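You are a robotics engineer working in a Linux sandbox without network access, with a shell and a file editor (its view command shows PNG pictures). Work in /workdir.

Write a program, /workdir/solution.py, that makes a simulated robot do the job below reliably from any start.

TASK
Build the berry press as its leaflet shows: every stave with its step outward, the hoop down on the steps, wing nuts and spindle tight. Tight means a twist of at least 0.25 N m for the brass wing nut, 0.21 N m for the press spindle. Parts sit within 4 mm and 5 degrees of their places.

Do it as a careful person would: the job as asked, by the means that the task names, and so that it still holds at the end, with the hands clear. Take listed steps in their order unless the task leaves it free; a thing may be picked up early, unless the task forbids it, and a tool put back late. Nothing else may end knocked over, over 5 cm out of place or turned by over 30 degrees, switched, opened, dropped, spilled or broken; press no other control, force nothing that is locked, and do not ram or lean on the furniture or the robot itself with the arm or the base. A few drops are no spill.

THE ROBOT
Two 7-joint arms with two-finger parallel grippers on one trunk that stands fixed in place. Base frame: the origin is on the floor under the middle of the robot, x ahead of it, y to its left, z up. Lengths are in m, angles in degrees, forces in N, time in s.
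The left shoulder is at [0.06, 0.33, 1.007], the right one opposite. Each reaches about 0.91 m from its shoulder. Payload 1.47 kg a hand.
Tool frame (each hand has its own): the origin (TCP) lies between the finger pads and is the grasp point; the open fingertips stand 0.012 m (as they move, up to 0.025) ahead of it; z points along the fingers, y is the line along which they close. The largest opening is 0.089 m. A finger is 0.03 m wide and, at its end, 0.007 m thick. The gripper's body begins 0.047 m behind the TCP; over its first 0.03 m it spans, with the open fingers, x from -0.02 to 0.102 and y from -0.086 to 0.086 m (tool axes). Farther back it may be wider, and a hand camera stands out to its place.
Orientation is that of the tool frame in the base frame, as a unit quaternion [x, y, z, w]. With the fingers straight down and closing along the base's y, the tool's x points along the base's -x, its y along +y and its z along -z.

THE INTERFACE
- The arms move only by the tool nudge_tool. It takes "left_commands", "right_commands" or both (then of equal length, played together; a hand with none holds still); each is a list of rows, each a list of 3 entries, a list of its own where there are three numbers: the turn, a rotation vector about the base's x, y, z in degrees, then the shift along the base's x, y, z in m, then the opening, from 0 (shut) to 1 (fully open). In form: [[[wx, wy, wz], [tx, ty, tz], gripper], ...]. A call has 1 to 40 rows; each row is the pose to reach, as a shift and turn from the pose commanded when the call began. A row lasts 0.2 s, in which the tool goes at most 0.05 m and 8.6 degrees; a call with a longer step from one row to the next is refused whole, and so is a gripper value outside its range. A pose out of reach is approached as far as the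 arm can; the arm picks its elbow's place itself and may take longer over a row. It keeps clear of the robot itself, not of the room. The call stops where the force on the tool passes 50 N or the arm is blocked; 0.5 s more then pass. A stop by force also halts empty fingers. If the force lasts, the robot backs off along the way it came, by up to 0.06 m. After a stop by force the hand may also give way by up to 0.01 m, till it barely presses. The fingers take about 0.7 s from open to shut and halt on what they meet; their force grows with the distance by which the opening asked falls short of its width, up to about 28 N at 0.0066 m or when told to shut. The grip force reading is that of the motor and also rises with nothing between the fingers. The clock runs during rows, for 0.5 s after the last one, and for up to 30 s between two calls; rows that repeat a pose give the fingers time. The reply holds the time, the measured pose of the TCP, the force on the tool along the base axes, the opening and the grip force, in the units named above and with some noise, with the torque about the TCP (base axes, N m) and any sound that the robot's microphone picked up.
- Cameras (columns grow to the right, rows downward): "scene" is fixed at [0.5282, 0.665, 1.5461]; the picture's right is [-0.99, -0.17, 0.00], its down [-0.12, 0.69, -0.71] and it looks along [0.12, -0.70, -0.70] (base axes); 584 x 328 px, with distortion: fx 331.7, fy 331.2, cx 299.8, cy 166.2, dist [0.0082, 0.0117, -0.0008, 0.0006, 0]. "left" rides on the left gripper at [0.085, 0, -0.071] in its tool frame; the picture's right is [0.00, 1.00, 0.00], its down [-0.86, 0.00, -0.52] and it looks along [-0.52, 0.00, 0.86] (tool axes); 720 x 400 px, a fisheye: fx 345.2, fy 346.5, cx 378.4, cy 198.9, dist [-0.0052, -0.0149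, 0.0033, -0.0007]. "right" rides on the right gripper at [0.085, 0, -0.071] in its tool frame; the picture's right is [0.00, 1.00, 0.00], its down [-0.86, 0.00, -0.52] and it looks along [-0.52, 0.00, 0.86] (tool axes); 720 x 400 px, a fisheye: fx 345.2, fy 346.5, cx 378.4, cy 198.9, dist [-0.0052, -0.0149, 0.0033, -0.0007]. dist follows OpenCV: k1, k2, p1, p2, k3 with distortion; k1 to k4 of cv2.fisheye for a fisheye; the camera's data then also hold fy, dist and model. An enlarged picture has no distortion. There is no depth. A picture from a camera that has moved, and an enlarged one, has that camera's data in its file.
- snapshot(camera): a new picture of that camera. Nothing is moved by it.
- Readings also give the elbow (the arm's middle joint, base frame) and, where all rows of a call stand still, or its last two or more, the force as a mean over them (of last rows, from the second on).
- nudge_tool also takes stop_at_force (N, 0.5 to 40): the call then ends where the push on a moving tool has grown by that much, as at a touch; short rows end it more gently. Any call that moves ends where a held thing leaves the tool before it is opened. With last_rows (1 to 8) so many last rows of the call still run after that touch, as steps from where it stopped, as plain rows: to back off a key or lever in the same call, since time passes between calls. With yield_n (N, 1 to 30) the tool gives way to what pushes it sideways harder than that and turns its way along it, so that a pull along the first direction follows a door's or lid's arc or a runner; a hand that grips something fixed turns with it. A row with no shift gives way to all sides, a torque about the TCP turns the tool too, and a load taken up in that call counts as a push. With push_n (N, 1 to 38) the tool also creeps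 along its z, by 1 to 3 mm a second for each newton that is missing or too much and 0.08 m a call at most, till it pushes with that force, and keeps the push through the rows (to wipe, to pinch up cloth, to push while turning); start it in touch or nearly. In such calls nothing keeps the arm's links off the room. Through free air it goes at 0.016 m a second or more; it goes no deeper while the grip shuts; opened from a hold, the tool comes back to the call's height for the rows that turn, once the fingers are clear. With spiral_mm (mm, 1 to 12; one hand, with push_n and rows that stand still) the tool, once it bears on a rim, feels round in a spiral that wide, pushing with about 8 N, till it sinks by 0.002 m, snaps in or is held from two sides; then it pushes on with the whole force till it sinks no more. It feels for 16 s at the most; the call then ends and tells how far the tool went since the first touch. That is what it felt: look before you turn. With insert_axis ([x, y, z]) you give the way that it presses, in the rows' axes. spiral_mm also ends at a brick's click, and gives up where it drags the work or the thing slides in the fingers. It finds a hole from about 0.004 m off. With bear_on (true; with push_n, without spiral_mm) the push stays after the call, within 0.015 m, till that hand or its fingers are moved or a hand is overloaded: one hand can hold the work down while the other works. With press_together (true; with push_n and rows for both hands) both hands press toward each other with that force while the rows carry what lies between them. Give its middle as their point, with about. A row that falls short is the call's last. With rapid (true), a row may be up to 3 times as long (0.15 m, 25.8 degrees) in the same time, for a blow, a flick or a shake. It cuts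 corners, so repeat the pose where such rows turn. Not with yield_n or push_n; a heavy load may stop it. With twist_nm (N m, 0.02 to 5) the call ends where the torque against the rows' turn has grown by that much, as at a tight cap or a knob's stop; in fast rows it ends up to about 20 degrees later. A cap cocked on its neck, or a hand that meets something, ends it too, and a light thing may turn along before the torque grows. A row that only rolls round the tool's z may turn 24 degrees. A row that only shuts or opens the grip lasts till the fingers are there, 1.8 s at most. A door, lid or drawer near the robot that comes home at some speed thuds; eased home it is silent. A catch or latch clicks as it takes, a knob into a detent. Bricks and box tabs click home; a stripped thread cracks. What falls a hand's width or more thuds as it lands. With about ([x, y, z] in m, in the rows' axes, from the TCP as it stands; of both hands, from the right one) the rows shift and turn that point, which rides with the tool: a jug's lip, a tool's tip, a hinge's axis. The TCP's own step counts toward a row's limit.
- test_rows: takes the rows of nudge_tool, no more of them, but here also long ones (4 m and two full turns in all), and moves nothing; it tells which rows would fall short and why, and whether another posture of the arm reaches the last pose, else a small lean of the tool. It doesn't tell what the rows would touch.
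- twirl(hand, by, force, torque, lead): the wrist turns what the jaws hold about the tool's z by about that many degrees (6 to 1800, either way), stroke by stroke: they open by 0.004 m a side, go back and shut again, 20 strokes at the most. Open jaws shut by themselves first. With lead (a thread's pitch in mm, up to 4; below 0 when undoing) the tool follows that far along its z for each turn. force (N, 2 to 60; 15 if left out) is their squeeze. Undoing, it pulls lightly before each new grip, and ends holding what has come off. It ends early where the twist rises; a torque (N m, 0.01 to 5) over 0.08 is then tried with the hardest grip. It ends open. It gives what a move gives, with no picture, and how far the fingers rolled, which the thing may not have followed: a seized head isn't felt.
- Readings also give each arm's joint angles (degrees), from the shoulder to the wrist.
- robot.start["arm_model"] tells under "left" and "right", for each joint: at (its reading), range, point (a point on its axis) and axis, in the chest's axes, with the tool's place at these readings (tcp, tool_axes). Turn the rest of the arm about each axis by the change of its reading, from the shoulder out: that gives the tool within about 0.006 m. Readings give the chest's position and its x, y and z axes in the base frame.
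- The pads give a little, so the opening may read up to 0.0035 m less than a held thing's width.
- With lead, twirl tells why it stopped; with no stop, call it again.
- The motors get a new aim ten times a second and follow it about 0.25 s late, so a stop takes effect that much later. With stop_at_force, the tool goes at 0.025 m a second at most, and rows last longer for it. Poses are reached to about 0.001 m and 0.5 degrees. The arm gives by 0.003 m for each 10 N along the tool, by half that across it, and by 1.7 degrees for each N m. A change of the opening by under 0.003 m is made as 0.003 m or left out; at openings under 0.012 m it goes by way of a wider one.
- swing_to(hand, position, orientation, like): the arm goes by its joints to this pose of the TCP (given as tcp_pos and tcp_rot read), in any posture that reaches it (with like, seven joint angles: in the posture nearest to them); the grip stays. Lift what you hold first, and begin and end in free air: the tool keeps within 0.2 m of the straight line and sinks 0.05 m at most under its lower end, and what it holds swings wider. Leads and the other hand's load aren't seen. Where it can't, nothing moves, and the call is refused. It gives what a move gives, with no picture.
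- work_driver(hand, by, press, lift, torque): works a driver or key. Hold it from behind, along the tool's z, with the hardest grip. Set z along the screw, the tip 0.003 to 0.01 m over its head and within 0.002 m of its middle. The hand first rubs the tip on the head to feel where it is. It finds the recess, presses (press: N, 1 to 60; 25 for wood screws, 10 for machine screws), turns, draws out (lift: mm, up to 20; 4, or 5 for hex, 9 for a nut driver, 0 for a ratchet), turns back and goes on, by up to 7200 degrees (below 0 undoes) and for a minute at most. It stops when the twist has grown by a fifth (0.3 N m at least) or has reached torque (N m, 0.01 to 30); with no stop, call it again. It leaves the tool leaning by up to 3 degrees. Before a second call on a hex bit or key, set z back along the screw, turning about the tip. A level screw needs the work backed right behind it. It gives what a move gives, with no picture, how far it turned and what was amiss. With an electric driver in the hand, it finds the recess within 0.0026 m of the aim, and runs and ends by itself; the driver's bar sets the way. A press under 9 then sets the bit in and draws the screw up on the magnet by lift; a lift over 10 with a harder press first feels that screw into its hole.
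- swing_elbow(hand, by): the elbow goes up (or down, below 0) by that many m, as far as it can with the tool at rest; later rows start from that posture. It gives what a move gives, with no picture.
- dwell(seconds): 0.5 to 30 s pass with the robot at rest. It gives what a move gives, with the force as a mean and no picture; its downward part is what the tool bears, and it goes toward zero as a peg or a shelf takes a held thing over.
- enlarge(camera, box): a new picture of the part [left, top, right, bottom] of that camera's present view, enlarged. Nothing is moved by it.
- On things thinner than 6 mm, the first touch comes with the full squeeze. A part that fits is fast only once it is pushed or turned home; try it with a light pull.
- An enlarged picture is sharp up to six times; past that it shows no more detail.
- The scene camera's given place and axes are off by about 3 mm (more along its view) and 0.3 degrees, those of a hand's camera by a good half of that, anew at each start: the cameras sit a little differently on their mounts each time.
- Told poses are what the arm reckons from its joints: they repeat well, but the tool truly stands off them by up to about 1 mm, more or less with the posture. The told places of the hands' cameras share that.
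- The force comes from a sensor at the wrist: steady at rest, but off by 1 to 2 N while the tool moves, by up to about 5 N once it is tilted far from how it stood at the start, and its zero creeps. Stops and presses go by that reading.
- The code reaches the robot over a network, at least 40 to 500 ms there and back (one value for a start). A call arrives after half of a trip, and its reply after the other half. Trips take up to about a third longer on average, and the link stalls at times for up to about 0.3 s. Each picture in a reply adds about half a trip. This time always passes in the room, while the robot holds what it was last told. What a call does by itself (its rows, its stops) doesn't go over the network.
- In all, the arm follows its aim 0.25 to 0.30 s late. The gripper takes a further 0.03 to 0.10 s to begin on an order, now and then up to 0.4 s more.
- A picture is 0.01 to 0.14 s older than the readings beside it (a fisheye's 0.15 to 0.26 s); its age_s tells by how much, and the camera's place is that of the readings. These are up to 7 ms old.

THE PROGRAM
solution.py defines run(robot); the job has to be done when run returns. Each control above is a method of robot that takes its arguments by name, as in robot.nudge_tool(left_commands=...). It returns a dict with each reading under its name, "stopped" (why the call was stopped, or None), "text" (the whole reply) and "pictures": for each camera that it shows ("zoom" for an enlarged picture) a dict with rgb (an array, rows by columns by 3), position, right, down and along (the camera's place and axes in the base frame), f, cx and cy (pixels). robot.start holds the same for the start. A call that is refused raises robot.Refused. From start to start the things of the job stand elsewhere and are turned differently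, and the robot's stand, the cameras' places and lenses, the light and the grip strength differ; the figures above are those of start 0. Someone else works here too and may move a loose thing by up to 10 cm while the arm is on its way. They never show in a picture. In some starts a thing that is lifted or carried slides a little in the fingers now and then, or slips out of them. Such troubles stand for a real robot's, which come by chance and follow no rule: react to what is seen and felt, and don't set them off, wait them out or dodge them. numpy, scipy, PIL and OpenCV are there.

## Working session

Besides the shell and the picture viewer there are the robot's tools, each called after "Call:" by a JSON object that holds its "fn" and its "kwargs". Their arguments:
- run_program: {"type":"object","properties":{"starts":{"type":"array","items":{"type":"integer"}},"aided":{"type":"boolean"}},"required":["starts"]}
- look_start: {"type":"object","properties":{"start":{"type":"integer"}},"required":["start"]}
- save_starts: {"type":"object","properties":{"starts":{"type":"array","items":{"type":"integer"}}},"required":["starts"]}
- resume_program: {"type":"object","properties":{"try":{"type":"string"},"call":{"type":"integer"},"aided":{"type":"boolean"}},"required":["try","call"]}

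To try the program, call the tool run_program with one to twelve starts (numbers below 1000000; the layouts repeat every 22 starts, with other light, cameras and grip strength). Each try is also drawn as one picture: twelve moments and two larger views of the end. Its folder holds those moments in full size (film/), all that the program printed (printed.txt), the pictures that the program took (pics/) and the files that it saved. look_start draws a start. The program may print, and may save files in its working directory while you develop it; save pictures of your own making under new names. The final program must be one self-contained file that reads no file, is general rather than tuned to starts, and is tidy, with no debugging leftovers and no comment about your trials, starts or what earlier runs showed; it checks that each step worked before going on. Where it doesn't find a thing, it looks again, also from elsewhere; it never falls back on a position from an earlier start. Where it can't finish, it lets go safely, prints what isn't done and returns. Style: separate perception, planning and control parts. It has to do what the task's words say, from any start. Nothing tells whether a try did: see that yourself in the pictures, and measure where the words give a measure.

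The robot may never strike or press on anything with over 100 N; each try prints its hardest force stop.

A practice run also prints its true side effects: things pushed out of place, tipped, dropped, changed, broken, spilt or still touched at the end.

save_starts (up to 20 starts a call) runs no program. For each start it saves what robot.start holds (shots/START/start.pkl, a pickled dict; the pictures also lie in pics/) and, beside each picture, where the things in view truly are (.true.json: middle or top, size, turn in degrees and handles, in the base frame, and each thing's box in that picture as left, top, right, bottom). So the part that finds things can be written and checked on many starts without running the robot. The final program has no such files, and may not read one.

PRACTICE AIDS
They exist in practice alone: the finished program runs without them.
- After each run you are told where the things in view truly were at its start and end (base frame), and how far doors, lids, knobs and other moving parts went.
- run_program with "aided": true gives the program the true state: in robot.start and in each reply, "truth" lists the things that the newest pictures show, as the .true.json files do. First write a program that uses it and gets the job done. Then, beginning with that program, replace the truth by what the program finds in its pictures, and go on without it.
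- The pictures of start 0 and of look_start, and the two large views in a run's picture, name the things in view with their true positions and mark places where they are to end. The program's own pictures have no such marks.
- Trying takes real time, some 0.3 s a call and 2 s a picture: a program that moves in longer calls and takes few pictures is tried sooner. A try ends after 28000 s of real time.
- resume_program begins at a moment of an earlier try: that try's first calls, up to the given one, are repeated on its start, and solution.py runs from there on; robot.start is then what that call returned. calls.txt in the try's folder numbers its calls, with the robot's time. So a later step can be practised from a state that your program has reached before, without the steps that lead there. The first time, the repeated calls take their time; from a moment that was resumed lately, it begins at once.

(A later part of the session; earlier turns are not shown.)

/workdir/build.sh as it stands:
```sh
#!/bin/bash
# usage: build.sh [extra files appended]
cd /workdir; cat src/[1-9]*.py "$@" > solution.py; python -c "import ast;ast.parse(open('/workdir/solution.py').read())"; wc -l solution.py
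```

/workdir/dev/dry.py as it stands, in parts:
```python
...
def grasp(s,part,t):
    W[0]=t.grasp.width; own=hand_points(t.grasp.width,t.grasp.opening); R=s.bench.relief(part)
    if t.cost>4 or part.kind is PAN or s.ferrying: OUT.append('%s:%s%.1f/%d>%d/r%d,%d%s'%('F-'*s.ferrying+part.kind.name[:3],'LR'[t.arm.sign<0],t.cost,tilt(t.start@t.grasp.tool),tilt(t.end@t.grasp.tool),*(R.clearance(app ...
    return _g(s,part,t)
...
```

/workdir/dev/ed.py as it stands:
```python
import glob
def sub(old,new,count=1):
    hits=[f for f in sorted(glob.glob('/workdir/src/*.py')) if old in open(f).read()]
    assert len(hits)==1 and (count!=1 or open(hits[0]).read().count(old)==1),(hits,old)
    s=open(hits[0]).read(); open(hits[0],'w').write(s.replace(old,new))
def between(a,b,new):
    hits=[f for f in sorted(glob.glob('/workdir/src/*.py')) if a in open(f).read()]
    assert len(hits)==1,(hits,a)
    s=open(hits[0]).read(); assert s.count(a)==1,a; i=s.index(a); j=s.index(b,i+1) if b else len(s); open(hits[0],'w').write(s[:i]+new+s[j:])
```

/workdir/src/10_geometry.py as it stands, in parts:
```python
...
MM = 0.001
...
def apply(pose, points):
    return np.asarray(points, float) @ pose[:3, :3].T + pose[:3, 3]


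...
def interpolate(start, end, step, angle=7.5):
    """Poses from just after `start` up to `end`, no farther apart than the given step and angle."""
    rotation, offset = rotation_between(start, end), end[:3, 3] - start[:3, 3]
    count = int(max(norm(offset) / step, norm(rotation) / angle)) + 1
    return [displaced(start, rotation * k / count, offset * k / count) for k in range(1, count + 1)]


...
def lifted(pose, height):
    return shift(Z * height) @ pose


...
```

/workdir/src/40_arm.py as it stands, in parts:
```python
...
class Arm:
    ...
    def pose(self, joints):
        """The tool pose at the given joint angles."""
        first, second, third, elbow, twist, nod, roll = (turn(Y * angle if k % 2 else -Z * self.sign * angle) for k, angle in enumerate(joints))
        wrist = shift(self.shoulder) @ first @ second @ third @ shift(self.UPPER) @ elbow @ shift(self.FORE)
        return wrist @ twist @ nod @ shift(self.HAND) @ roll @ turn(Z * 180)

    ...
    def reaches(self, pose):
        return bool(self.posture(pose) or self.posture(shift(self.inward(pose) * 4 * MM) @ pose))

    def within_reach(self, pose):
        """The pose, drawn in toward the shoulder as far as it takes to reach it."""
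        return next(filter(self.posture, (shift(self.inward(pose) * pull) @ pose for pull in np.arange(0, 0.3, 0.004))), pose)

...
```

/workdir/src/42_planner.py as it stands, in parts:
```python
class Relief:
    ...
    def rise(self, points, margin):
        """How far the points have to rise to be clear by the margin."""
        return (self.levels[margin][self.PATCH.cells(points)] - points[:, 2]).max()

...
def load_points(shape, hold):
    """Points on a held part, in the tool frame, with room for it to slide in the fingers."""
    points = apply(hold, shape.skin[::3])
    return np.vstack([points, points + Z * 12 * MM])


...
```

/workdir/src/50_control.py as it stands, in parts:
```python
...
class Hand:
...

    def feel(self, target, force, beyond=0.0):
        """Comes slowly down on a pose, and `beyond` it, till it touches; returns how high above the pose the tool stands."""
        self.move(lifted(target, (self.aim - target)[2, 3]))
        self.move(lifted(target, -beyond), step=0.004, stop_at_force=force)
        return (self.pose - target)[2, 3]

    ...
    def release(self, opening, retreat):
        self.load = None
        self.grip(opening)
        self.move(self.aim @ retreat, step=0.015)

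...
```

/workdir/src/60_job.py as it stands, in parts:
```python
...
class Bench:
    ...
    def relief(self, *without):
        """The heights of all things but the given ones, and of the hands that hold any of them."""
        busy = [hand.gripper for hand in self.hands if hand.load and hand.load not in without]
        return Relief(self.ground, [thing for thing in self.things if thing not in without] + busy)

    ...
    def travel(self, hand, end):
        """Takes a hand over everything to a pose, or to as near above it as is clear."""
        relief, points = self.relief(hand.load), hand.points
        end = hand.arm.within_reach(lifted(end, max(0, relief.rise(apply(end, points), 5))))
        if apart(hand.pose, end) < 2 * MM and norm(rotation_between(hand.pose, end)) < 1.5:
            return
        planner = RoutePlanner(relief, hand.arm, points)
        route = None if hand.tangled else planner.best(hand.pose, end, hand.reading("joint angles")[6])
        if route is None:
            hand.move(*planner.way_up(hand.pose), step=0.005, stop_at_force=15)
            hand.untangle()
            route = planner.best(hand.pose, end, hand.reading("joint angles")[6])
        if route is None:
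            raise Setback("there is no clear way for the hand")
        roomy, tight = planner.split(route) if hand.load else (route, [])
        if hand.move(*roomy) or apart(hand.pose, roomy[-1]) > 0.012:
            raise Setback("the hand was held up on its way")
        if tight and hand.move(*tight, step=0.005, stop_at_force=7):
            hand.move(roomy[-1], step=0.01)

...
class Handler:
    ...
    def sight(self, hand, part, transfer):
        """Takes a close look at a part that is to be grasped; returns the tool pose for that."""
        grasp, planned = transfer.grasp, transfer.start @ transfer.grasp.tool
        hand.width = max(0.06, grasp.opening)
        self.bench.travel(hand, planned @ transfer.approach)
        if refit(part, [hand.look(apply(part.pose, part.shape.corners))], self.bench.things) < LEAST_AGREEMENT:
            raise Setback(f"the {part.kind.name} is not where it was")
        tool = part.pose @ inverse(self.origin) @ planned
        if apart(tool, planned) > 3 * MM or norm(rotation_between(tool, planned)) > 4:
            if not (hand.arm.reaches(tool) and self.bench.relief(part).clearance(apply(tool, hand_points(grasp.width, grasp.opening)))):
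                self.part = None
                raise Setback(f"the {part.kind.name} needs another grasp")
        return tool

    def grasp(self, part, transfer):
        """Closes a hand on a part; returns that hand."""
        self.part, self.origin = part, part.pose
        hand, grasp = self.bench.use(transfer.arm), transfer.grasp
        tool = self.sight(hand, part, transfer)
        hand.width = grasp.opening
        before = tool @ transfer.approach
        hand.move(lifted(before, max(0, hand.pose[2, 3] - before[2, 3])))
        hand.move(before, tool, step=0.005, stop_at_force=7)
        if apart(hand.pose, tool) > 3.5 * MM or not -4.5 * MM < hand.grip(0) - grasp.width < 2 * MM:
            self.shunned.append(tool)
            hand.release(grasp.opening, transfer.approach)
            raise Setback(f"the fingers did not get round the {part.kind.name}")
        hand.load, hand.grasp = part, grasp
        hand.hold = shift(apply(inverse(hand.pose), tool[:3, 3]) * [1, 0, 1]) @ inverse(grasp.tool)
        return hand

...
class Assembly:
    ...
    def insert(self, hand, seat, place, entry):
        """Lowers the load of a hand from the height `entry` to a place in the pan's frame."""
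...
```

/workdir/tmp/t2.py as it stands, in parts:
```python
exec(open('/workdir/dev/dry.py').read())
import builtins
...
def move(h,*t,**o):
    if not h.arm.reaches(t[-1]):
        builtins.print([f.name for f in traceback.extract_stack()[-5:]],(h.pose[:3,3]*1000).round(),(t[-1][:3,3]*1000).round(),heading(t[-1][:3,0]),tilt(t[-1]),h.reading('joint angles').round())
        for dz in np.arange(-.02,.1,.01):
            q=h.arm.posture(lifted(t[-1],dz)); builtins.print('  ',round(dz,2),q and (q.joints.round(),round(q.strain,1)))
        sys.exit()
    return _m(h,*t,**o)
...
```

```bash
cd /workdir && cat > tmp/e5.py <<'EOF'
import sys; sys.path.insert(0,'/workdir/dev')
from ed import *
sub('return np.vstack([points, points + Z * 12 * MM])','return np.vstack([points, points - 12 * MM * hold[:3, 2]])')
sub('''        end = hand.arm.within_reach(lifted(end, max(0, relief.rise(apply(end, points), 5))))
''','''        ends = [lifted(end, max(0, relief.rise(apply(end, points), margin))) for margin in (5, 2, 1)]
        end = hand.arm.within_reach(next(filter(hand.arm.reaches, ends), ends[0]))
''')
sub('''        self.move(lifted(target, (self.aim - target)[2, 3]))
        self.move(lifted(target, -beyond)''','''        self.move_over(target)
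        self.move(lifted(target, -beyond)''')
sub('''    def feel(self, target''','''    def move_over(self, target):
        """Goes straight over a pose at its present height; where it does not reach that high, it feels its way lower."""
        level = lifted(target, max(0, (self.aim - target)[2, 3]))
        if self.arm.reaches(level):
            self.move(level)
        else:
            self.move(next(filter(self.arm.reaches, interpolate(level, target, 0.01)), target), step=0.004, stop_at_force=5)

    def feel(self, target''')
sub('''        hand.move(lifted(before, max(0, hand.pose[2, 3] - before[2, 3])))
''','''        hand.move_over(before)
''')
sub('''            self.shunned.append(tool)
            hand.release(grasp.opening, transfer.approach)''','''            hand.release(grasp.opening, transfer.approach)''')
sub('''        hand.width = max(0.06, grasp.opening)
''','''        self.shunned.append(planned)
        hand.width = max(0.06, grasp.opening)
''')
sub('''        hand.load, hand.grasp = part, grasp
''','''        self.shunned.pop()
        hand.load, hand.grasp = part, grasp
''')
EOF
python tmp/e5.py; ./build.sh dev/trace.py && (OMP_NUM_THREADS=1 timeout 570 python dev/dry.py 16 1 2 13 &  OMP_NUM_THREADS=1 timeout 570 python dev/dry.py 3 11 4 5; wait)
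```

```text
2207 solution.py
L3 68s pan(602, 15, -52) rod661 pan:R7.1/30>30/r20,20 pla:R5.3/23>23/r20,3 win:R4.2/8>8/r3,5 spi:R7.7/3>83/r8,8/w13
L16 103s pan(602, -85, -45) rod642 pan:R2.4/15>15/r20,12 win:R4.6/15>15/r20,8/w45 win:R7.1/0>0/r12,12/w45 spi:R5.7/11>75/r20,8/w13
L11 89s pan(606, 39, -65) rod650 pan:R9.5/30>30/r20,3 F-spi:R14.7/23>38/r5,20/w10 spi:R6.1/18>68/r20,8/w13
L1 113s pan(602, -46, -52) rod640 pan:R7.4/30>30/r20,12 win:R6.9/0>0/r20,12/w45 F-spi:R14.4/23>23/r20,20/w10 spi:R10.6/12>82/r3,8/w13
L4 73s pan(602, 65, -59) rod670 pan:R7.4/30>30/r20,20 pla:R4.1/15>15/r20,3 spi:R6.3/12>75/r12,8/w13
L2 83s pan(607, 38, -56) rod669 pan:R7.3/30>30/r20,20 win:R5.4/8>7/r8,12/w45 spi:R5.4/16>67/r20,8/w13
L5 82s pan(607, 51, -57) rod670 pan:R7.4/30>30/r20,20 spi:R6.2/12>75/r12,8/w13
L13 74s pan(598, 58, -51) rod678 pan:R7.0/30>30/r20,20 spi:R15.4/41>45/r1,8/w13
```

Call:
{"fn": "run_program", "kwargs": {"starts": [66,67,68,69,75,77,79,81,82], "aided": true}}

```text
start 66: the program ran to its end; ended at 1197 s after 469 calls; force stops 0; side effects: none; picture: runs/022_start66/film.png
truly, at the start (base frame, m): berry press pan middle [0.757, -0.015, 0.825], turned -93.0 degrees; oak stave middle [0.563, 0.325, 0.8], turned 1.0 degrees; oak stave middle [0.563, 0.277, 0.8], turned 1.0 degrees; oak stave middle [0.564, 0.229, 0.8], turned 1.0 degrees; oak stave middle [0.619, 0.326, 0.8], turned 1.0 degrees; oak stave middle [0.619, 0.278, 0.8], turned 1.0 degrees; oak stave middle [0.62, 0.23, 0.8], turned 1.0 degrees; oak stave middle [0.536, -0.177, 0.8], turned -180.0 degrees; oak stave middle [0.536, -0.225, 0.8], turned -180.0 degrees; oak stave middle [0.536, -0.273, 0.8], turned -180.0 degrees; oak stave middle [0.592, -0.177, 0.8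], turned -180.0 degrees; oak stave middle [0.592, -0.225, 0.8], turned -180.0 degrees; oak stave middle [0.592, -0.273, 0.8], turned -180.0 degrees; steel hoop middle [0.772, 0.246, 0.748], turned -24.0 degrees; round pressing plate middle [0.739, -0.238, 0.766], turned -9.0 degrees; oak cross beam middle [0.566, 0.034, 0.754], turned -73.0 degrees
truly, at the end (base frame, m): berry press pan middle [0.606, -0.044, 0.825], turned -74.0 degrees; oak stave middle [0.685, -0.04, 0.808], turned -90.0 degrees; oak stave middle [0.58, 0.018, 0.808], turned 31.0 degrees; oak stave middle [0.65, 0.02, 0.808], turned -29.0 degrees; oak stave middle [0.555, -0.007, 0.808], turned 61.0 degrees; oak stave middle [0.615, 0.028, 0.808], turned 1.0 degrees; oak stave middle [0.676, -0.005, 0.809], turned -59.0 degrees; oak stave middle [0.676, -0.075, 0.808], turned -119.0 degrees; oak stave middle [0.617, -0.11, 0.808], turned -179.0 degrees; oak stave middle [0.556, -0.076, 0.808], turned 121.0 degrees; oak stave middle [0.546, -0.042, 0.808], turned 91.0 degrees; oak stave middle [0.651, -0.101, 0.808], turned -149.0 degrees; oak stave middle [0.582, -0.102, 0.808], turned 151.0 degrees; steel hoop middle [0.616, -0.041, 0.847], turned -39.0 degrees; round pressing plate middle [0.616, -0.041, 0.782], turned -30.0 degrees; oak cross beam middle [0.616, -0.041, 0.884], turned -74.0 degrees

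start 67: the program ran to its end; ended at 1553 s after 586 calls; force stops 0; side effects: none; picture: runs/022_start67/film.png
truly, at the start (base frame, m): berry press pan middle [0.768, -0.016, 0.825], turned -91.0 degrees; oak stave middle [0.575, 0.337, 0.8], turned 0.0 degrees; oak stave middle [0.575, 0.289, 0.8], turned 0.0 degrees; oak stave middle [0.575, 0.241, 0.8], turned 0.0 degrees; oak stave middle [0.631, 0.337, 0.8], turned 0.0 degrees; oak stave middle [0.631, 0.289, 0.8], turned 0.0 degrees; oak stave middle [0.631, 0.241, 0.8], turned 0.0 degrees; oak stave middle [0.543, -0.179, 0.8], turned -179.0 degrees; oak stave middle [0.544, -0.227, 0.8], turned -179.0 degrees; oak stave middle [0.544, -0.275, 0.8], turned -179.0 degrees; oak stave middle [0.599, -0.178, 0.8], turned -179.0 degrees; oak stave middle [0.6, -0.226, 0.8], turned -179.0 degrees; oak stave middle [0.6, -0.274, 0.8], turned -179.0 degrees; steel hoop middle [0.777, 0.239, 0.748], turned -109.0 degrees; round pressing plate middle [0.725, -0.229, 0.766], turned 177.0 degrees; oak cross beam middle [0.591, 0.036, 0.754], turned -81.0 degrees
truly, at the end (base frame, m): berry press pan middle [0.596, -0.049, 0.825], turned -59.0 degrees; oak stave middle [0.537, -0.027, 0.808], turned 76.0 degrees; oak stave middle [0.585, 0.022, 0.808], turned 16.0 degrees; oak stave middle [0.652, 0.006, 0.808], turned -44.0 degrees; oak stave middle [0.671, -0.025, 0.808], turned -74.0 degrees; oak stave middle [0.555, 0.004, 0.808], turned 46.0 degrees; oak stave middle [0.621, 0.023, 0.808], turned -14.0 degrees; oak stave middle [0.671, -0.061, 0.808], turned -104.0 degrees; oak stave middle [0.623, -0.111, 0.808], turned -164.0 degrees; oak stave middle [0.556, -0.094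, 0.808], turned 136.0 degrees; oak stave middle [0.537, -0.063, 0.808], turned 106.0 degrees; oak stave middle [0.654, -0.092, 0.808], turned -134.0 degrees; oak stave middle [0.587, -0.111, 0.808], turned 166.0 degrees; steel hoop middle [0.604, -0.043, 0.847], turned -140.0 degrees; round pressing plate middle [0.603, -0.044, 0.782], turned -143.0 degrees; oak cross beam middle [0.604, -0.044, 0.884], turned -59.0 degrees

start 68: the program ran to its end; ended at 1290 s after 536 calls; force stops 0; side effects: none; picture: runs/022_start68/film.png
truly, at the start (base frame, m): berry press pan middle [0.736, 0.065, 0.825], turned -89.0 degrees; oak stave middle [0.591, 0.374, 0.8], turned -11.0 degrees; oak stave middle [0.581, 0.327, 0.8], turned -11.0 degrees; oak stave middle [0.572, 0.28, 0.8], turned -11.0 degrees; oak stave middle [0.646, 0.363, 0.8], turned -11.0 degrees; oak stave middle [0.636, 0.316, 0.8], turned -11.0 degrees; oak stave middle [0.627, 0.269, 0.8], turned -11.0 degrees; oak stave middle [0.562, -0.137, 0.8], turned -180.0 degrees; oak stave middle [0.562, -0.185, 0.8], turned -180.0 degrees; oak stave middle [0.562, -0.233, 0.8], turned -180.0 degrees; oak stave middle [0.618, -0.137, 0.8], turned -180.0 degrees; oak stave middle [0.618, -0.185, 0.8], turned -180.0 degrees; oak stave middle [0.618, -0.233, 0.8], turned -180.0 degrees; steel hoop middle [0.784, 0.323, 0.748], turned 77.0 degrees; round pressing plate middle [0.768, -0.144, 0.766], turned -93.0 degrees; oak cross beam middle [0.557, 0.086, 0.754], turned -76.0 degrees
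truly, at the end (base frame, m): berry press pan middle [0.602, 0.037, 0.825], turned -61.0 degrees; oak stave middle [0.678, 0.059, 0.808], turned -76.0 degrees; oak stave middle [0.562, 0.091, 0.808], turned 44.0 degrees; oak stave middle [0.629, 0.108, 0.808], turned -16.0 degrees; oak stave middle [0.544, 0.06, 0.808], turned 74.0 degrees; oak stave middle [0.593, 0.108, 0.808], turned 14.0 degrees; oak stave middle [0.66, 0.09, 0.808], turned -46.0 degrees; oak stave middle [0.677, 0.023, 0.808], turned -106.0 degrees; oak stave middle [0.628, -0.026, 0.808], turned -166.0 degrees; oak stave middle [0.561, -0.007, 0.808], turned 134.0 degrees; oak stave middle [0.544, 0.024, 0.808], turned 104.0 degrees; oak stave middle [0.659, -0.008, 0.808], turned -136.0 degrees; oak stave middle [0.592, -0.025, 0.808], turned 164.0 degrees; steel hoop middle [0.611, 0.042, 0.847], turned 68.0 degrees; round pressing plate middle [0.611, 0.041, 0.782], turned -63.0 degrees; oak cross beam middle [0.611, 0.042, 0.884], turned -61.0 degrees

start 69: the program ran to its end; ended at 1359 s after 555 calls; force stops 0; side effects: none; picture: runs/022_start69/film.png
truly, at the start (base frame, m): berry press pan middle [0.765, 0.054, 0.825], turned -94.0 degrees; oak stave middle [0.58, 0.371, 0.8], turned 11.0 degrees; oak stave middle [0.589, 0.324, 0.8], turned 11.0 degrees; oak stave middle [0.598, 0.277, 0.8], turned 11.0 degrees; oak stave middle [0.636, 0.381, 0.8], turned 11.0 degrees; oak stave middle [0.644, 0.334, 0.8], turned 11.0 degrees; oak stave middle [0.653, 0.287, 0.8], turned 11.0 degrees; oak stave middle [0.564, -0.124, 0.8], turned -176.0 degrees; oak stave middle [0.567, -0.172, 0.8], turned -176.0 degrees; oak stave middle [0.571, -0.219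, 0.8], turned -176.0 degrees; oak stave middle [0.62, -0.12, 0.8], turned -176.0 degrees; oak stave middle [0.623, -0.168, 0.8], turned -176.0 degrees; oak stave middle [0.626, -0.216, 0.8], turned -176.0 degrees; steel hoop middle [0.784, 0.314, 0.748], turned -87.0 degrees; round pressing plate middle [0.833, -0.173, 0.766], turned 88.0 degrees; oak cross beam middle [0.547, 0.092, 0.754], turned -81.0 degrees
truly, at the end (base frame, m): berry press pan middle [0.594, 0.007, 0.825], turned -57.0 degrees; oak stave middle [0.55, 0.058, 0.808], turned 48.0 degrees; oak stave middle [0.58, 0.078, 0.808], turned 18.0 degrees; oak stave middle [0.648, 0.063, 0.808], turned -42.0 degrees; oak stave middle [0.668, 0.034, 0.808], turned -71.0 degrees; oak stave middle [0.535, 0.026, 0.808], turned 78.0 degrees; oak stave middle [0.616, 0.079, 0.808], turned -12.0 degrees; oak stave middle [0.67, -0.002, 0.808], turned -102.0 degrees; oak stave middle [0.624, -0.054, 0.809], turned -162.0 degrees; oak stave middle [0.556, -0.04, 0.808], turned 138.0 degrees; oak stave middle [0.537, -0.01, 0.808], turned 108.0 degrees; oak stave middle [0.654, -0.034, 0.808], turned -132.0 degrees; oak stave middle [0.588, -0.056, 0.808], turned 168.0 degrees; steel hoop middle [0.602, 0.011, 0.847], turned -78.0 degrees; round pressing plate middle [0.601, 0.012, 0.782], turned 152.0 degrees; oak cross beam middle [0.603, 0.011, 0.884], turned -57.0 degrees

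start 75: the program ran to its end; ended at 1415 s after 562 calls; force stops 0; side effects: none; picture: runs/022_start75/film.png
truly, at the start (base frame, m): berry press pan middle [0.705, 0.022, 0.825], turned -89.0 degrees; oak stave middle [0.548, 0.296, 0.8], turned -2.0 degrees; oak stave middle [0.546, 0.248, 0.8], turned -2.0 degrees; oak stave middle [0.545, 0.2, 0.8], turned -2.0 degrees; oak stave middle [0.604, 0.294, 0.8], turned -2.0 degrees; oak stave middle [0.602, 0.246, 0.8], turned -2.0 degrees; oak stave middle [0.601, 0.198, 0.8], turned -2.0 degrees; oak stave middle [0.565, -0.188, 0.8], turned -172.0 degrees; oak stave middle [0.572, -0.236, 0.8], turned -172.0 degrees; oak stave middle [0.578, -0.283, 0.8], turned -172.0 degrees; oak stave middle [0.621, -0.18, 0.8], turned -172.0 degrees; oak stave middle [0.627, -0.228, 0.8], turned -172.0 degrees; oak stave middle [0.634, -0.275, 0.8], turned -172.0 degrees; steel hoop middle [0.727, 0.28, 0.748], turned 2.0 degrees; round pressing plate middle [0.772, -0.196, 0.766], turned -92.0 degrees; oak cross beam middle [0.542, 0.018, 0.754], turned -89.0 degrees
truly, at the end (base frame, m): berry press pan middle [0.597, -0.053, 0.825], turned -50.0 degrees; oak stave middle [0.667, -0.018, 0.808], turned -65.0 degrees; oak stave middle [0.547, -0.008, 0.808], turned 55.0 degrees; oak stave middle [0.61, 0.022, 0.808], turned -5.0 degrees; oak stave middle [0.535, -0.041, 0.808], turned 85.0 degrees; oak stave middle [0.575, 0.015, 0.808], turned 25.0 degrees; oak stave middle [0.644, 0.009, 0.808], turned -35.0 degrees; oak stave middle [0.673, -0.053, 0.808], turned -95.0 degrees; oak stave middle [0.634, -0.11, 0.808], turned -155.0 degrees; oak stave middle [0.565, -0.104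, 0.808], turned 145.0 degrees; oak stave middle [0.541, -0.077, 0.808], turned 115.0 degrees; oak stave middle [0.661, -0.087, 0.808], turned -125.0 degrees; oak stave middle [0.598, -0.116, 0.808], turned 175.0 degrees; steel hoop middle [0.605, -0.048, 0.847], turned -35.0 degrees; round pressing plate middle [0.605, -0.047, 0.782], turned -92.0 degrees; oak cross beam middle [0.604, -0.048, 0.884], turned -50.0 degrees

start 77: the program ran to its end; ended at 1538 s after 578 calls; force stops 0; side effects: none; picture: runs/022_start77/film.png
truly, at the start (base frame, m): berry press pan middle [0.751, 0.102, 0.825], turned -91.0 degrees; oak stave middle [0.561, 0.401, 0.8], turned -12.0 degrees; oak stave middle [0.551, 0.354, 0.8], turned -12.0 degrees; oak stave middle [0.541, 0.307, 0.8], turned -12.0 degrees; oak stave middle [0.616, 0.39, 0.8], turned -12.0 degrees; oak stave middle [0.606, 0.343, 0.8], turned -12.0 degrees; oak stave middle [0.596, 0.296, 0.8], turned -12.0 degrees; oak stave middle [0.549, -0.088, 0.8], turned 173.0 degrees; oak stave middle [0.543, -0.136, 0.8], turned 173.0 degrees; oak stave middle [0.537, -0.183, 0.8], turned 173.0 degrees; oak stave middle [0.604, -0.095, 0.8], turned 173.0 degrees; oak stave middle [0.598, -0.143, 0.8], turned 173.0 degrees; oak stave middle [0.592, -0.19, 0.8], turned 173.0 degrees; steel hoop middle [0.783, 0.356, 0.748], turned 61.0 degrees; round pressing plate middle [0.729, -0.157, 0.766], turned -7.0 degrees; oak cross beam middle [0.568, 0.085, 0.754], turned -85.0 degrees
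truly, at the end (base frame, m): berry press pan middle [0.598, 0.047, 0.825], turned -65.0 degrees; oak stave middle [0.675, 0.062, 0.809], turned -81.0 degrees; oak stave middle [0.563, 0.104, 0.808], turned 40.0 degrees; oak stave middle [0.631, 0.115, 0.808], turned -20.0 degrees; oak stave middle [0.542, 0.074, 0.808], turned 70.0 degrees; oak stave middle [0.595, 0.119, 0.808], turned 10.0 degrees; oak stave middle [0.66, 0.095, 0.808], turned -51.0 degrees; oak stave middle [0.671, 0.027, 0.809], turned -110.0 degrees; oak stave middle [0.619, -0.018, 0.809], turned -169.0 degrees; oak stave middle [0.554, 0.006, 0.808], turned 129.0 degrees; oak stave middle [0.539, 0.039, 0.808], turned 100.0 degrees; oak stave middle [0.651, -0.002, 0.809], turned -140.0 degrees; oak stave middle [0.583, -0.014, 0.808], turned 160.0 degrees; steel hoop middle [0.605, 0.051, 0.847], turned 55.0 degrees; round pressing plate middle [0.607, 0.052, 0.782], turned 49.0 degrees; oak cross beam middle [0.607, 0.051, 0.884], turned -65.0 degrees

start 79: the program ran to its end; ended at 1296 s after 562 calls; force stops 0; side effects: none; picture: runs/022_start79/film.png
truly, at the start (base frame, m): berry press pan middle [0.766, 0.088, 0.825], turned -89.0 degrees; oak stave middle [0.574, 0.384, 0.8], turned -15.0 degrees; oak stave middle [0.561, 0.338, 0.8], turned -15.0 degrees; oak stave middle [0.549, 0.291, 0.8], turned -15.0 degrees; oak stave middle [0.628, 0.369, 0.8], turned -15.0 degrees; oak stave middle [0.615, 0.323, 0.8], turned -15.0 degrees; oak stave middle [0.603, 0.276, 0.8], turned -15.0 degrees; oak stave middle [0.561, -0.114, 0.8], turned -179.0 degrees; oak stave middle [0.561, -0.162, 0.8], turned -179.0 degrees; oak stave middle [0.562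, -0.21, 0.8], turned -179.0 degrees; oak stave middle [0.617, -0.113, 0.8], turned -179.0 degrees; oak stave middle [0.617, -0.161, 0.8], turned -179.0 degrees; oak stave middle [0.618, -0.209, 0.8], turned -179.0 degrees; steel hoop middle [0.757, 0.366, 0.748], turned 95.0 degrees; round pressing plate middle [0.751, -0.152, 0.766], turned 12.0 degrees; oak cross beam middle [0.607, 0.083, 0.754], turned -87.0 degrees
truly, at the end (base frame, m): berry press pan middle [0.603, 0.02, 0.825], turned -63.0 degrees; oak stave middle [0.679, 0.039, 0.808], turned -78.0 degrees; oak stave middle [0.565, 0.076, 0.808], turned 42.0 degrees; oak stave middle [0.632, 0.09, 0.808], turned -18.0 degrees; oak stave middle [0.545, 0.045, 0.808], turned 72.0 degrees; oak stave middle [0.597, 0.092, 0.808], turned 12.0 degrees; oak stave middle [0.663, 0.071, 0.808], turned -48.0 degrees; oak stave middle [0.677, 0.003, 0.808], turned -108.0 degrees; oak stave middle [0.626, -0.043, 0.808], turned -168.0 degrees; oak stave middle [0.56, -0.022, 0.808], turned 132.0 degrees; oak stave middle [0.543, 0.01, 0.808], turned 102.0 degrees; oak stave middle [0.658, -0.027, 0.808], turned -138.0 degrees; oak stave middle [0.591, -0.042, 0.808], turned 162.0 degrees; steel hoop middle [0.612, 0.024, 0.847], turned 90.0 degrees; round pressing plate middle [0.613, 0.025, 0.782], turned 12.0 degrees; oak cross beam middle [0.611, 0.025, 0.884], turned -63.0 degrees

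start 81: the program ran to its end; ended at 1217 s after 448 calls; force stops 0; side effects: none; picture: runs/022_start81/film.png
truly, at the start (base frame, m): berry press pan middle [0.73, 0.0, 0.825], turned -90.0 degrees; oak stave middle [0.562, 0.283, 0.8], turned 0.0 degrees; oak stave middle [0.562, 0.235, 0.8], turned 0.0 degrees; oak stave middle [0.562, 0.187, 0.8], turned 0.0 degrees; oak stave middle [0.618, 0.283, 0.8], turned 0.0 degrees; oak stave middle [0.618, 0.235, 0.8], turned 0.0 degrees; oak stave middle [0.618, 0.187, 0.8], turned 0.0 degrees; oak stave middle [0.562, -0.187, 0.8], turned -180.0 degrees; oak stave middle [0.562, -0.235, 0.8], turned -180.0 degrees; oak stave middle [0.562, -0.283, 0.8], turned -180.0 degrees; oak stave middle [0.618, -0.187, 0.8], turned -180.0 degrees; oak stave middle [0.618, -0.235, 0.8], turned -180.0 degrees; oak stave middle [0.618, -0.283, 0.8], turned -180.0 degrees; steel hoop middle [0.765, 0.245, 0.748], turned -90.0 degrees; round pressing plate middle [0.795, -0.225, 0.766], turned 137.0 degrees; oak cross beam middle [0.56, 0.0, 0.754], turned -90.0 degrees
truly, at the end (base frame, m): berry press pan middle [0.602, -0.062, 0.825], turned -50.0 degrees; oak stave middle [0.673, -0.026, 0.809], turned -65.0 degrees; oak stave middle [0.552, -0.016, 0.808], turned 55.0 degrees; oak stave middle [0.615, 0.014, 0.808], turned -4.0 degrees; oak stave middle [0.541, -0.05, 0.808], turned 85.0 degrees; oak stave middle [0.58, 0.007, 0.808], turned 25.0 degrees; oak stave middle [0.649, 0.002, 0.808], turned -34.0 degrees; oak stave middle [0.679, -0.061, 0.808], turned -95.0 degrees; oak stave middle [0.64, -0.118, 0.808], turned -155.0 degrees; oak stave middle [0.57, -0.113, 0.808],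 turned 145.0 degrees; oak stave middle [0.547, -0.085, 0.808], turned 116.0 degrees; oak stave middle [0.667, -0.094, 0.808], turned -125.0 degrees; oak stave middle [0.604, -0.124, 0.808], turned 176.0 degrees; steel hoop middle [0.61, -0.055, 0.847], turned -111.0 degrees; round pressing plate middle [0.61, -0.056, 0.782], turned 176.0 degrees; oak cross beam middle [0.61, -0.055, 0.884], turned -49.0 degrees

start 82: the program ran to its end; ended at 1570 s after 582 calls; force stops 0; side effects: none; picture: runs/022_start82/film.png
truly, at the start (base frame, m): berry press pan middle [0.752, -0.051, 0.825], turned 8.0 degrees; oak stave middle [0.562, 0.239, 0.8], turned -5.0 degrees; oak stave middle [0.558, 0.192, 0.8], turned -5.0 degrees; oak stave middle [0.553, 0.144, 0.8], turned -5.0 degrees; oak stave middle [0.618, 0.234, 0.8], turned -5.0 degrees; oak stave middle [0.614, 0.186, 0.8], turned -5.0 degrees; oak stave middle [0.609, 0.139, 0.8], turned -5.0 degrees; oak stave middle [0.558, -0.226, 0.8], turned -174.0 degrees; oak stave middle [0.563, -0.274, 0.8], turned -174.0 degrees; oak stave middle [0.569, -0.321, 0.8], turned -174.0 degrees; oak stave middle [0.613, -0.22, 0.8], turned -174.0 degrees; oak stave middle [0.619, -0.268, 0.8], turned -174.0 degrees; oak stave middle [0.624, -0.315, 0.8], turned -174.0 degrees; steel hoop middle [0.838, 0.233, 0.748], turned 173.0 degrees; round pressing plate middle [0.751, -0.266, 0.766], turned -84.0 degrees; oak cross beam middle [0.544, -0.047, 0.754], turned -91.0 degrees
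truly, at the end (base frame, m): berry press pan middle [0.6, -0.088, 0.825], turned -45.0 degrees; oak stave middle [0.641, -0.142, 0.808], turned -150.0 degrees; oak stave middle [0.546, -0.047, 0.808], turned 60.0 degrees; oak stave middle [0.606, -0.012, 0.808], turned 0.0 degrees; oak stave middle [0.667, -0.047, 0.809], turned -60.0 degrees; oak stave middle [0.572, -0.021, 0.808], turned 30.0 degrees; oak stave middle [0.641, -0.022, 0.808], turned -30.0 degrees; oak stave middle [0.547, -0.116, 0.808], turned 120.0 degrees; oak stave middle [0.667, -0.116, 0.808], turned -120.0 degrees; oak stave middle [0.572, -0.142, 0.808], turned 150.0 degrees; oak stave middle [0.537, -0.082, 0.808], turned 91.0 degrees; oak stave middle [0.676, -0.082, 0.808], turned -90.0 degrees; oak stave middle [0.606, -0.151, 0.808], turned -180.0 degrees; steel hoop middle [0.606, -0.081, 0.847], turned -173.0 degrees; round pressing plate middle [0.608, -0.082, 0.782], turned -1.0 degrees; oak cross beam middle [0.607, -0.082, 0.884], turned -45.0 degrees
```

```bash
cd /workdir; for d in runs/022_*; do echo "== $d"; grep -h "^!!" $d/log.txt | cut -c1-170; done; cat dev/sum.py | head -40
```

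```text
== runs/022_start66
!! PRINT 273 Setback: the plate slipped out of the fingers.
!! PRINT 422 Setback: the wing nut needs another grasp.
!! PRINT 425 Setback: the wing nut needs another grasp.
!! PRINT 439 Setback: the wing nut is not where it was.
!! PRINT 458 Setback: the wing nut needs another grasp.
!! PRINT 464 Setback: the wing nut slipped out of the fingers.
!! PRINT 468 Setback: there is no way to take the wing nut.
!! PRINT 468 Stopped, because there is no way to take the wing nut. Not done: wing nut 2, spindle.
== runs/022_start67
!! PRINT 486 Setback: the spindle slipped out of the fingers.
!! PRINT 505 Setback: the spindle is not where it was.
!! PRINT 511 Setback: the spindle is not where it was.
!! PRINT 517 Setback: the spindle needs another grasp.
!! PRINT 584 The berry press is built.
== runs/022_start68
!! PRINT 462 Setback: the spindle is not where it was.
!! PRINT 535 The berry press is built.
== runs/022_start69
!! PRINT 267 Setback: the hoop slipped out of the fingers.
!! PRINT 554 The berry press is built.
== runs/022_start75
!! PRINT 470 Setback: the spindle needs another grasp.
!! PRINT 473 Setback: the spindle needs another grasp.
!! PRINT 475 Setback: the arm does not reach that far.
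!! PRINT 494 Setback: the spindle is not where it was.
!! PRINT 561 The berry press is built.
== runs/022_start77
!! PRINT 472 Setback: the spindle needs another grasp.
!! PRINT 475 Setback: the spindle needs another grasp.
!! PRINT 478 Setback: the arm does not reach that far.
!! PRINT 490 Setback: the spindle slipped out of the fingers.
!! PRINT 496 Setback: the spindle needs another grasp.
!! PRINT 498 Setback: the spindle needs another grasp.
!! PRINT 505 Setback: the fingers did not get round the spindle.
!! PRINT 577 The berry press is built.
== runs/022_start79
!! PRINT 469 Setback: there is no way to take the spindle.
!! PRINT 561 The berry press is built.
== runs/022_start81
!! PRINT 22 Setback: the beam is not where it was.
!! PRINT 417 Setback: the wing nut needs another grasp.
!! PRINT 420 Setback: the arm does not reach that far.
!! PRINT 426 Setback: the arm does not reach that far.
!! PRINT 432 Setback: the wing nut needs another grasp.
!! PRINT 435 Setback: the wing nut needs another grasp.
!! PRINT 435 Setback: there is no way to take the wing nut.
!! PRINT 441 Setback: the arm does not reach that far.
!! PRINT 447 Setback: the wing nut needs another grasp.
!! PRINT 447 Stopped, because the wing nut needs another grasp. Not done: wing nut 2, spindle.
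== runs/022_start82
!! PRINT 315 Setback: plate did not go in.
!! PRINT 581 The berry press is built.
import sys,re,glob,os
V=int(os.environ.get('V',0))
for d in sorted(sum((glob.glob(f'/workdir/runs/{a}*') for a in sys.argv[1].split(',')),[])):
    print('=====',d.split('/')[-1],end=' '); out=[]; odd=False; lines=0; last=''; tw=[]
    for l in open(d+'/log.txt'):
        l=l.rstrip(); m=re.search(r'\(([-\d. ]+) y.*M (\S+) (\S+) (\S+) w(\S+) j7 (\S+)',l)
        if l[:1]=='#': n=l.split(' ')[0]
        if l.startswith('== SAVE'):
            if odd or V: print('\n'+re.sub(' +real.*','',l[8:]).replace('install ',''),'|',' '.join(out)[:900],end=' ')
            if 'tighten' in l: print('{%d turns %s}'%(sum(o[0]=='z' for o in out),' '.join(tw[-3:])),end=' ')
            out=[]; odd=False; last=l; tw=[]
        elif l.startswith('!!'): out.append('\n   '+l[3:140].replace('PRINT ','').replace('Setback: ','')); odd=True
        elif 'twist_nm' in l: out.append('z%s%s'%(m[1].split()[2],'*' if 'torque' in l else ''))
        elif m and re.match(r'#\d+ t\d+ nudge . 1 ',l): tw.append(m[4].replace('0.','.'))
        elif 'spiral_mm' in l: out.append(n+'SPIRAL'+('+' if 'sank' in l else '-')); odd=True
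        elif 'TANGLED' in l: out.append(n+'TANGLED'); odd=True
        elif 'TRACK' in l: out.append('\n'+l); odd|='pan *' not in l
        elif 'score' in l:
            s=float(re.search(r'score (\S+)',l)[1]); mv=max(abs(float(x)) for x in re.search(r'moved (.*) rot',l)[1].split()); k=l.split()[0]
            o=s<.62 or mv>3 and k not in('seated','align'); odd|=o
            if o or V or k not in('align','register'): out.append('%s%.2f'%(k[:3],s)+('(%.0fmm)'%mv if mv>3 else ''))
        elif 'TEXT' in l and 'since the first' not in l: out.append(n+'['+l[8:].replace('approached as far as the arm can: ','')[:70]+']'); odd=True
        elif m and re.search('passed|blocked|force on the tool (is|was)',l): out.append(n+l[-46:]); odd=True
        elif not l.startswith(('#',' ','FOUND')) or l.startswith('  File'): out.append('\n'+l[:150]); odd=True
    print(' '.join(out)[-1500:],last[last.find('real'):])
```

```bash
cd /workdir && cat dev/lg.sh; W=170 dev/lg.sh 022_start66 416 470
```

```text
#!/bin/bash
# lg.sh RUN from to
f=$(ls -d /workdir/runs/$1*|head -1)/log.txt
awk -v a=$2 -v b=${3:-99999} '/^#/{n=substr($1,2)+0} n>=a&&n<=b' $f | grep -v "^#[0-9]* look" | sed "s/ nudge//; s/{'stop_at_force': \([0-9.]*\)}/g\1/; s/the force on the tool changed by as much as w/TOUCH/" | if [ -z "$M" ]; then sed 's/ M [-0-9. ]*w/ w/'; else cat; fi | cut -c1-${W:-165}
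    held wing nut (547.5 -341.4 775.3 y-39.7 t89.7) moved -0.1 0.1 0.2 rot 0.0 0.0 -0.0 score 0.90  
#417 t990 r 2  (541.2 -344.8 804.2 y-39.7 t7.5) F 0.1 -0.5 -1.2 w13.3 j7 41  
#418 t993 r 11 g4 (542.0 -344.5 778.6 y-39.7 t7.5) F 0.1 -0.8 -0.5 w13.3 j7 41  TOUCH
#419 t994 r 2  (542.0 -344.5 778.5 y-39.7 t7.5) F 0.2 -0.4 -0.5 w26.4 j7 41  
#420 t996 r 5  (541.6 -344.8 839.0 y-39.7 t7.5) F 0.3 -0.3 -0.9 w26.4 j7 42  
#421 t1004 r 19  (534.0 -357.4 827.2 y50.3 t30.3) F 0.4 -0.4 -0.7 w60.5 j7 -108  
    refit wing nut (545.7 -339.1 749.5 y-40.2 t89.2) moved -2.7 2.0 -0.0 rot -6.1 -5.6 -0.6 score 0.89  
!! PRINT 422 Setback: the wing nut needs another grasp.
#423 t1013 r 28  (527.4 -356.0 830.8 y-113.6 t44.1) F 0.3 -0.6 -0.6 w60.5 j7 32  
#424 t1014 r 4  (527.2 -355.6 830.6 y-122.1 t44.5) F 0.3 -0.5 -0.4 w60.5 j7 37  
    refit wing nut (546.0 -338.2 749.2 y-38.9 t89.9) moved 0.5 0.8 -0.5 rot -6.1 -8.6 1.4 score 0.94  
!! PRINT 425 Setback: the wing nut needs another grasp.
#426 t1036 r 20  (536.6 -339.2 837.4 y-39.1 t11.4) F 0.0 -0.6 -1.0 w60.5 j7 50  
    refit wing nut (545.9 -339.2 749.9 y-39.3 t89.5) moved -0.1 -1.0 0.6 rot -1.4 -2.6 -0.2 score 0.95  
#428 t1038 r 2  (532.3 -337.5 837.3 y-39.2 t14.2) F 0.5 -0.6 -0.7 w26.4 j7 56  
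#429 t1041 r 14 g7 (534.6 -339.2 777.0 y-39.2 t14.2) F 0.2 -0.6 -0.5 w26.4 j7 59  
#430 t1043 r 2  (534.6 -339.1 777.2 y-39.2 t14.2) F 0.3 -0.4 -0.3 w13.3 j7 59  
#431 t1045 r 6  (534.9 -339.0 817.3 y-39.2 t14.2) F 0.2 -0.5 -1.5 w13.3 j7 56  
#432 t1048 r 10  (542.7 -385.4 803.6 y-20.0 t7.4) F 0.2 -0.7 -1.3 w13.3 j7 11  
    held wing nut (543.2 -378.6 775.4 y-20.0 t90.0) moved 0.0 0.0 0.5 rot 0.0 0.1 -0.0 score 0.90  
#434 t1049 r 2  (543.7 -385.9 803.5 y-20.1 t7.4) F 0.4 -0.8 -0.9 w13.3 j7 11  
#435 t1052 r 11 g4 (543.5 -385.6 778.8 y-20.1 t7.4) F 0.6 -0.4 -0.8 w13.3 j7 10  TOUCH
#436 t1053 r 2  (543.6 -385.6 778.8 y-20.1 t7.4) F 0.5 -0.4 -0.9 w26.4 j7 10  
#437 t1055 r 5  (543.2 -385.5 839.4 y-20.1 t7.4) F 0.5 -0.6 -1.1 w26.4 j7 11  
#438 t1062 r 19  (535.6 -400.8 828.3 y-110.1 t37.3) F 0.4 -0.6 -0.8 w60.5 j7 51  
    refit wing nut (545.4 -380.5 750.3 y-21.3 t87.4) moved 1.3 -1.6 -0.9 rot -5.7 -23.2 -0.7 score 0.40  
!! PRINT 439 Setback: the wing nut is not where it was.
#440 t1069 r 27  (449.8 -331.2 1049.2 y-0.1 t45.0) F 0.5 -0.8 -1.0 w88.4 j7 -8  
#442 t1072 r 9  (539.9 -461.8 1051.7 y0.4 t38.9) F 0.3 -0.7 -0.8 w88.4 j7 -28  
    TRACK wing nut * (542.3 -378.7 749.5 y-22.8 t88.6) moved -2.1 0.3 -0.9 like 0.59 
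#444 t1094 r 17  (546.2 -387.4 837.1 y-22.3 t11.5) F 0.1 -0.9 -0.9 w60.5 j7 13  
    refit wing nut (540.2 -378.1 750.1 y-21.8 t86.1) moved -2.1 0.6 1.2 rot -12.2 -23.4 1.1 score 0.63  
#446 t1097 r 5  (508.3 -367.6 837.2 y-21.5 t15.3) F 0.1 -0.9 -1.2 w26.4 j7 37  
#447 t1100 r 14 g7 (532.5 -379.8 779.4 y-21.4 t15.3) F 0.7 -0.8 -1.0 w26.4 j7 38  
#448 t1102 r 2  (532.5 -379.7 779.5 y-21.5 t15.3) F 0.5 -0.8 -0.8 w13.3 j7 38  
#449 t1104 r 6  (533.1 -379.7 818.8 y-21.5 t15.3) F 0.4 -0.8 -1.4 w13.3 j7 35  
#450 t1106 r 8  (540.6 -344.0 804.3 y-39.9 t7.7) F 0.6 -0.7 -1.2 w13.3 j7 46  
    held wing nut (547.2 -340.1 774.6 y-40.1 t88.8) moved 0.3 0.8 -0.4 rot -8.4 -12.0 0.0 score 0.94  
#452 t1109 r 8  (547.0 -349.6 804.6 y-39.9 t7.0) F 0.2 -0.9 -1.3 w13.3 j7 33  
#453 t1110 r 2  (547.0 -349.5 804.7 y-39.9 t7.0) F 0.4 -0.9 -1.3 w13.3 j7 33  
#454 t1113 r 11 g4 (546.9 -349.6 779.7 y-39.9 t7.0) F 0.2 -0.7 -1.7 w13.3 j7 33  TOUCH
#455 t1114 r 2  (547.1 -349.6 779.8 y-39.9 t7.0) F 0.4 -0.9 -1.3 w27.2 j7 33  
#456 t1116 r 5  (559.7 -358.5 838.3 y-39.9 t7.0) F 0.6 -0.6 -1.3 w27.2 j7 33  
#457 t1124 r 19  (534.2 -357.5 828.5 y50.0 t14.9) F 0.8 -0.8 -0.8 w60.5 j7 -74  
    refit wing nut (548.9 -343.0 749.4 y-39.7 t87.4) moved 1.4 -1.6 -1.3 rot 14.7 13.4 -0.3 score 0.95  
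!! PRINT 458 Setback: the wing nut needs another grasp.
#459 t1147 r 19  (549.3 -353.4 837.1 y-40.2 t12.5) F 0.3 -0.8 -1.2 w60.5 j7 28  
    refit wing nut (548.9 -342.8 750.1 y-39.7 t87.7) moved 0.1 0.1 0.8 rot -4.3 -4.5 0.2 score 0.95  
#461 t1149 r 2  (542.2 -346.6 838.4 y-39.8 t6.3) F 0.2 -0.7 -1.3 w27.2 j7 31  
#462 t1153 r 14 g7 (546.6 -351.2 778.5 y-39.8 t6.4) F 0.5 -0.7 -0.9 w27.2 j7 29  
#463 t1154 r 2  (546.6 -351.1 778.7 y-39.8 t6.4) F 0.4 -0.6 -0.9 w13.3 j7 29  
#464 t1156 r 6  (546.9 -351.4 818.2 y-39.8 t6.4) F 0.3 -0.7 -1.3 w0.0 j7 30  the held thing left the tool; the commanded p
!! PRINT 464 Setback: the wing nut slipped out of the fingers.
#465 t1161 r 19  (449.8 -291.8 1049.8 y0.0 t44.8) F 0.4 -0.8 -1.3 w88.8 j7 10  
#467 t1164 r 9  (539.9 -422.2 1051.7 y0.4 t38.9) F 0.5 -0.5 -1.2 w88.8 j7 -14  
    TRACK wing nut * (570.8 -323.6 753.3 y160.5 t69.8) moved 33.3 38.1 0.5 like 0.58 
!! PRINT 468 Setback: there is no way to take the wing nut.
!! PRINT 468 Stopped, because there is no way to take the wing nut. Not done: wing nut 2, spindle.
#469 t1197 r 10  (500.0 -419.9 1060.1 y-12.9 t38.4) F 0.5 -0.9 -1.2 w88.8 j7 -26  
```

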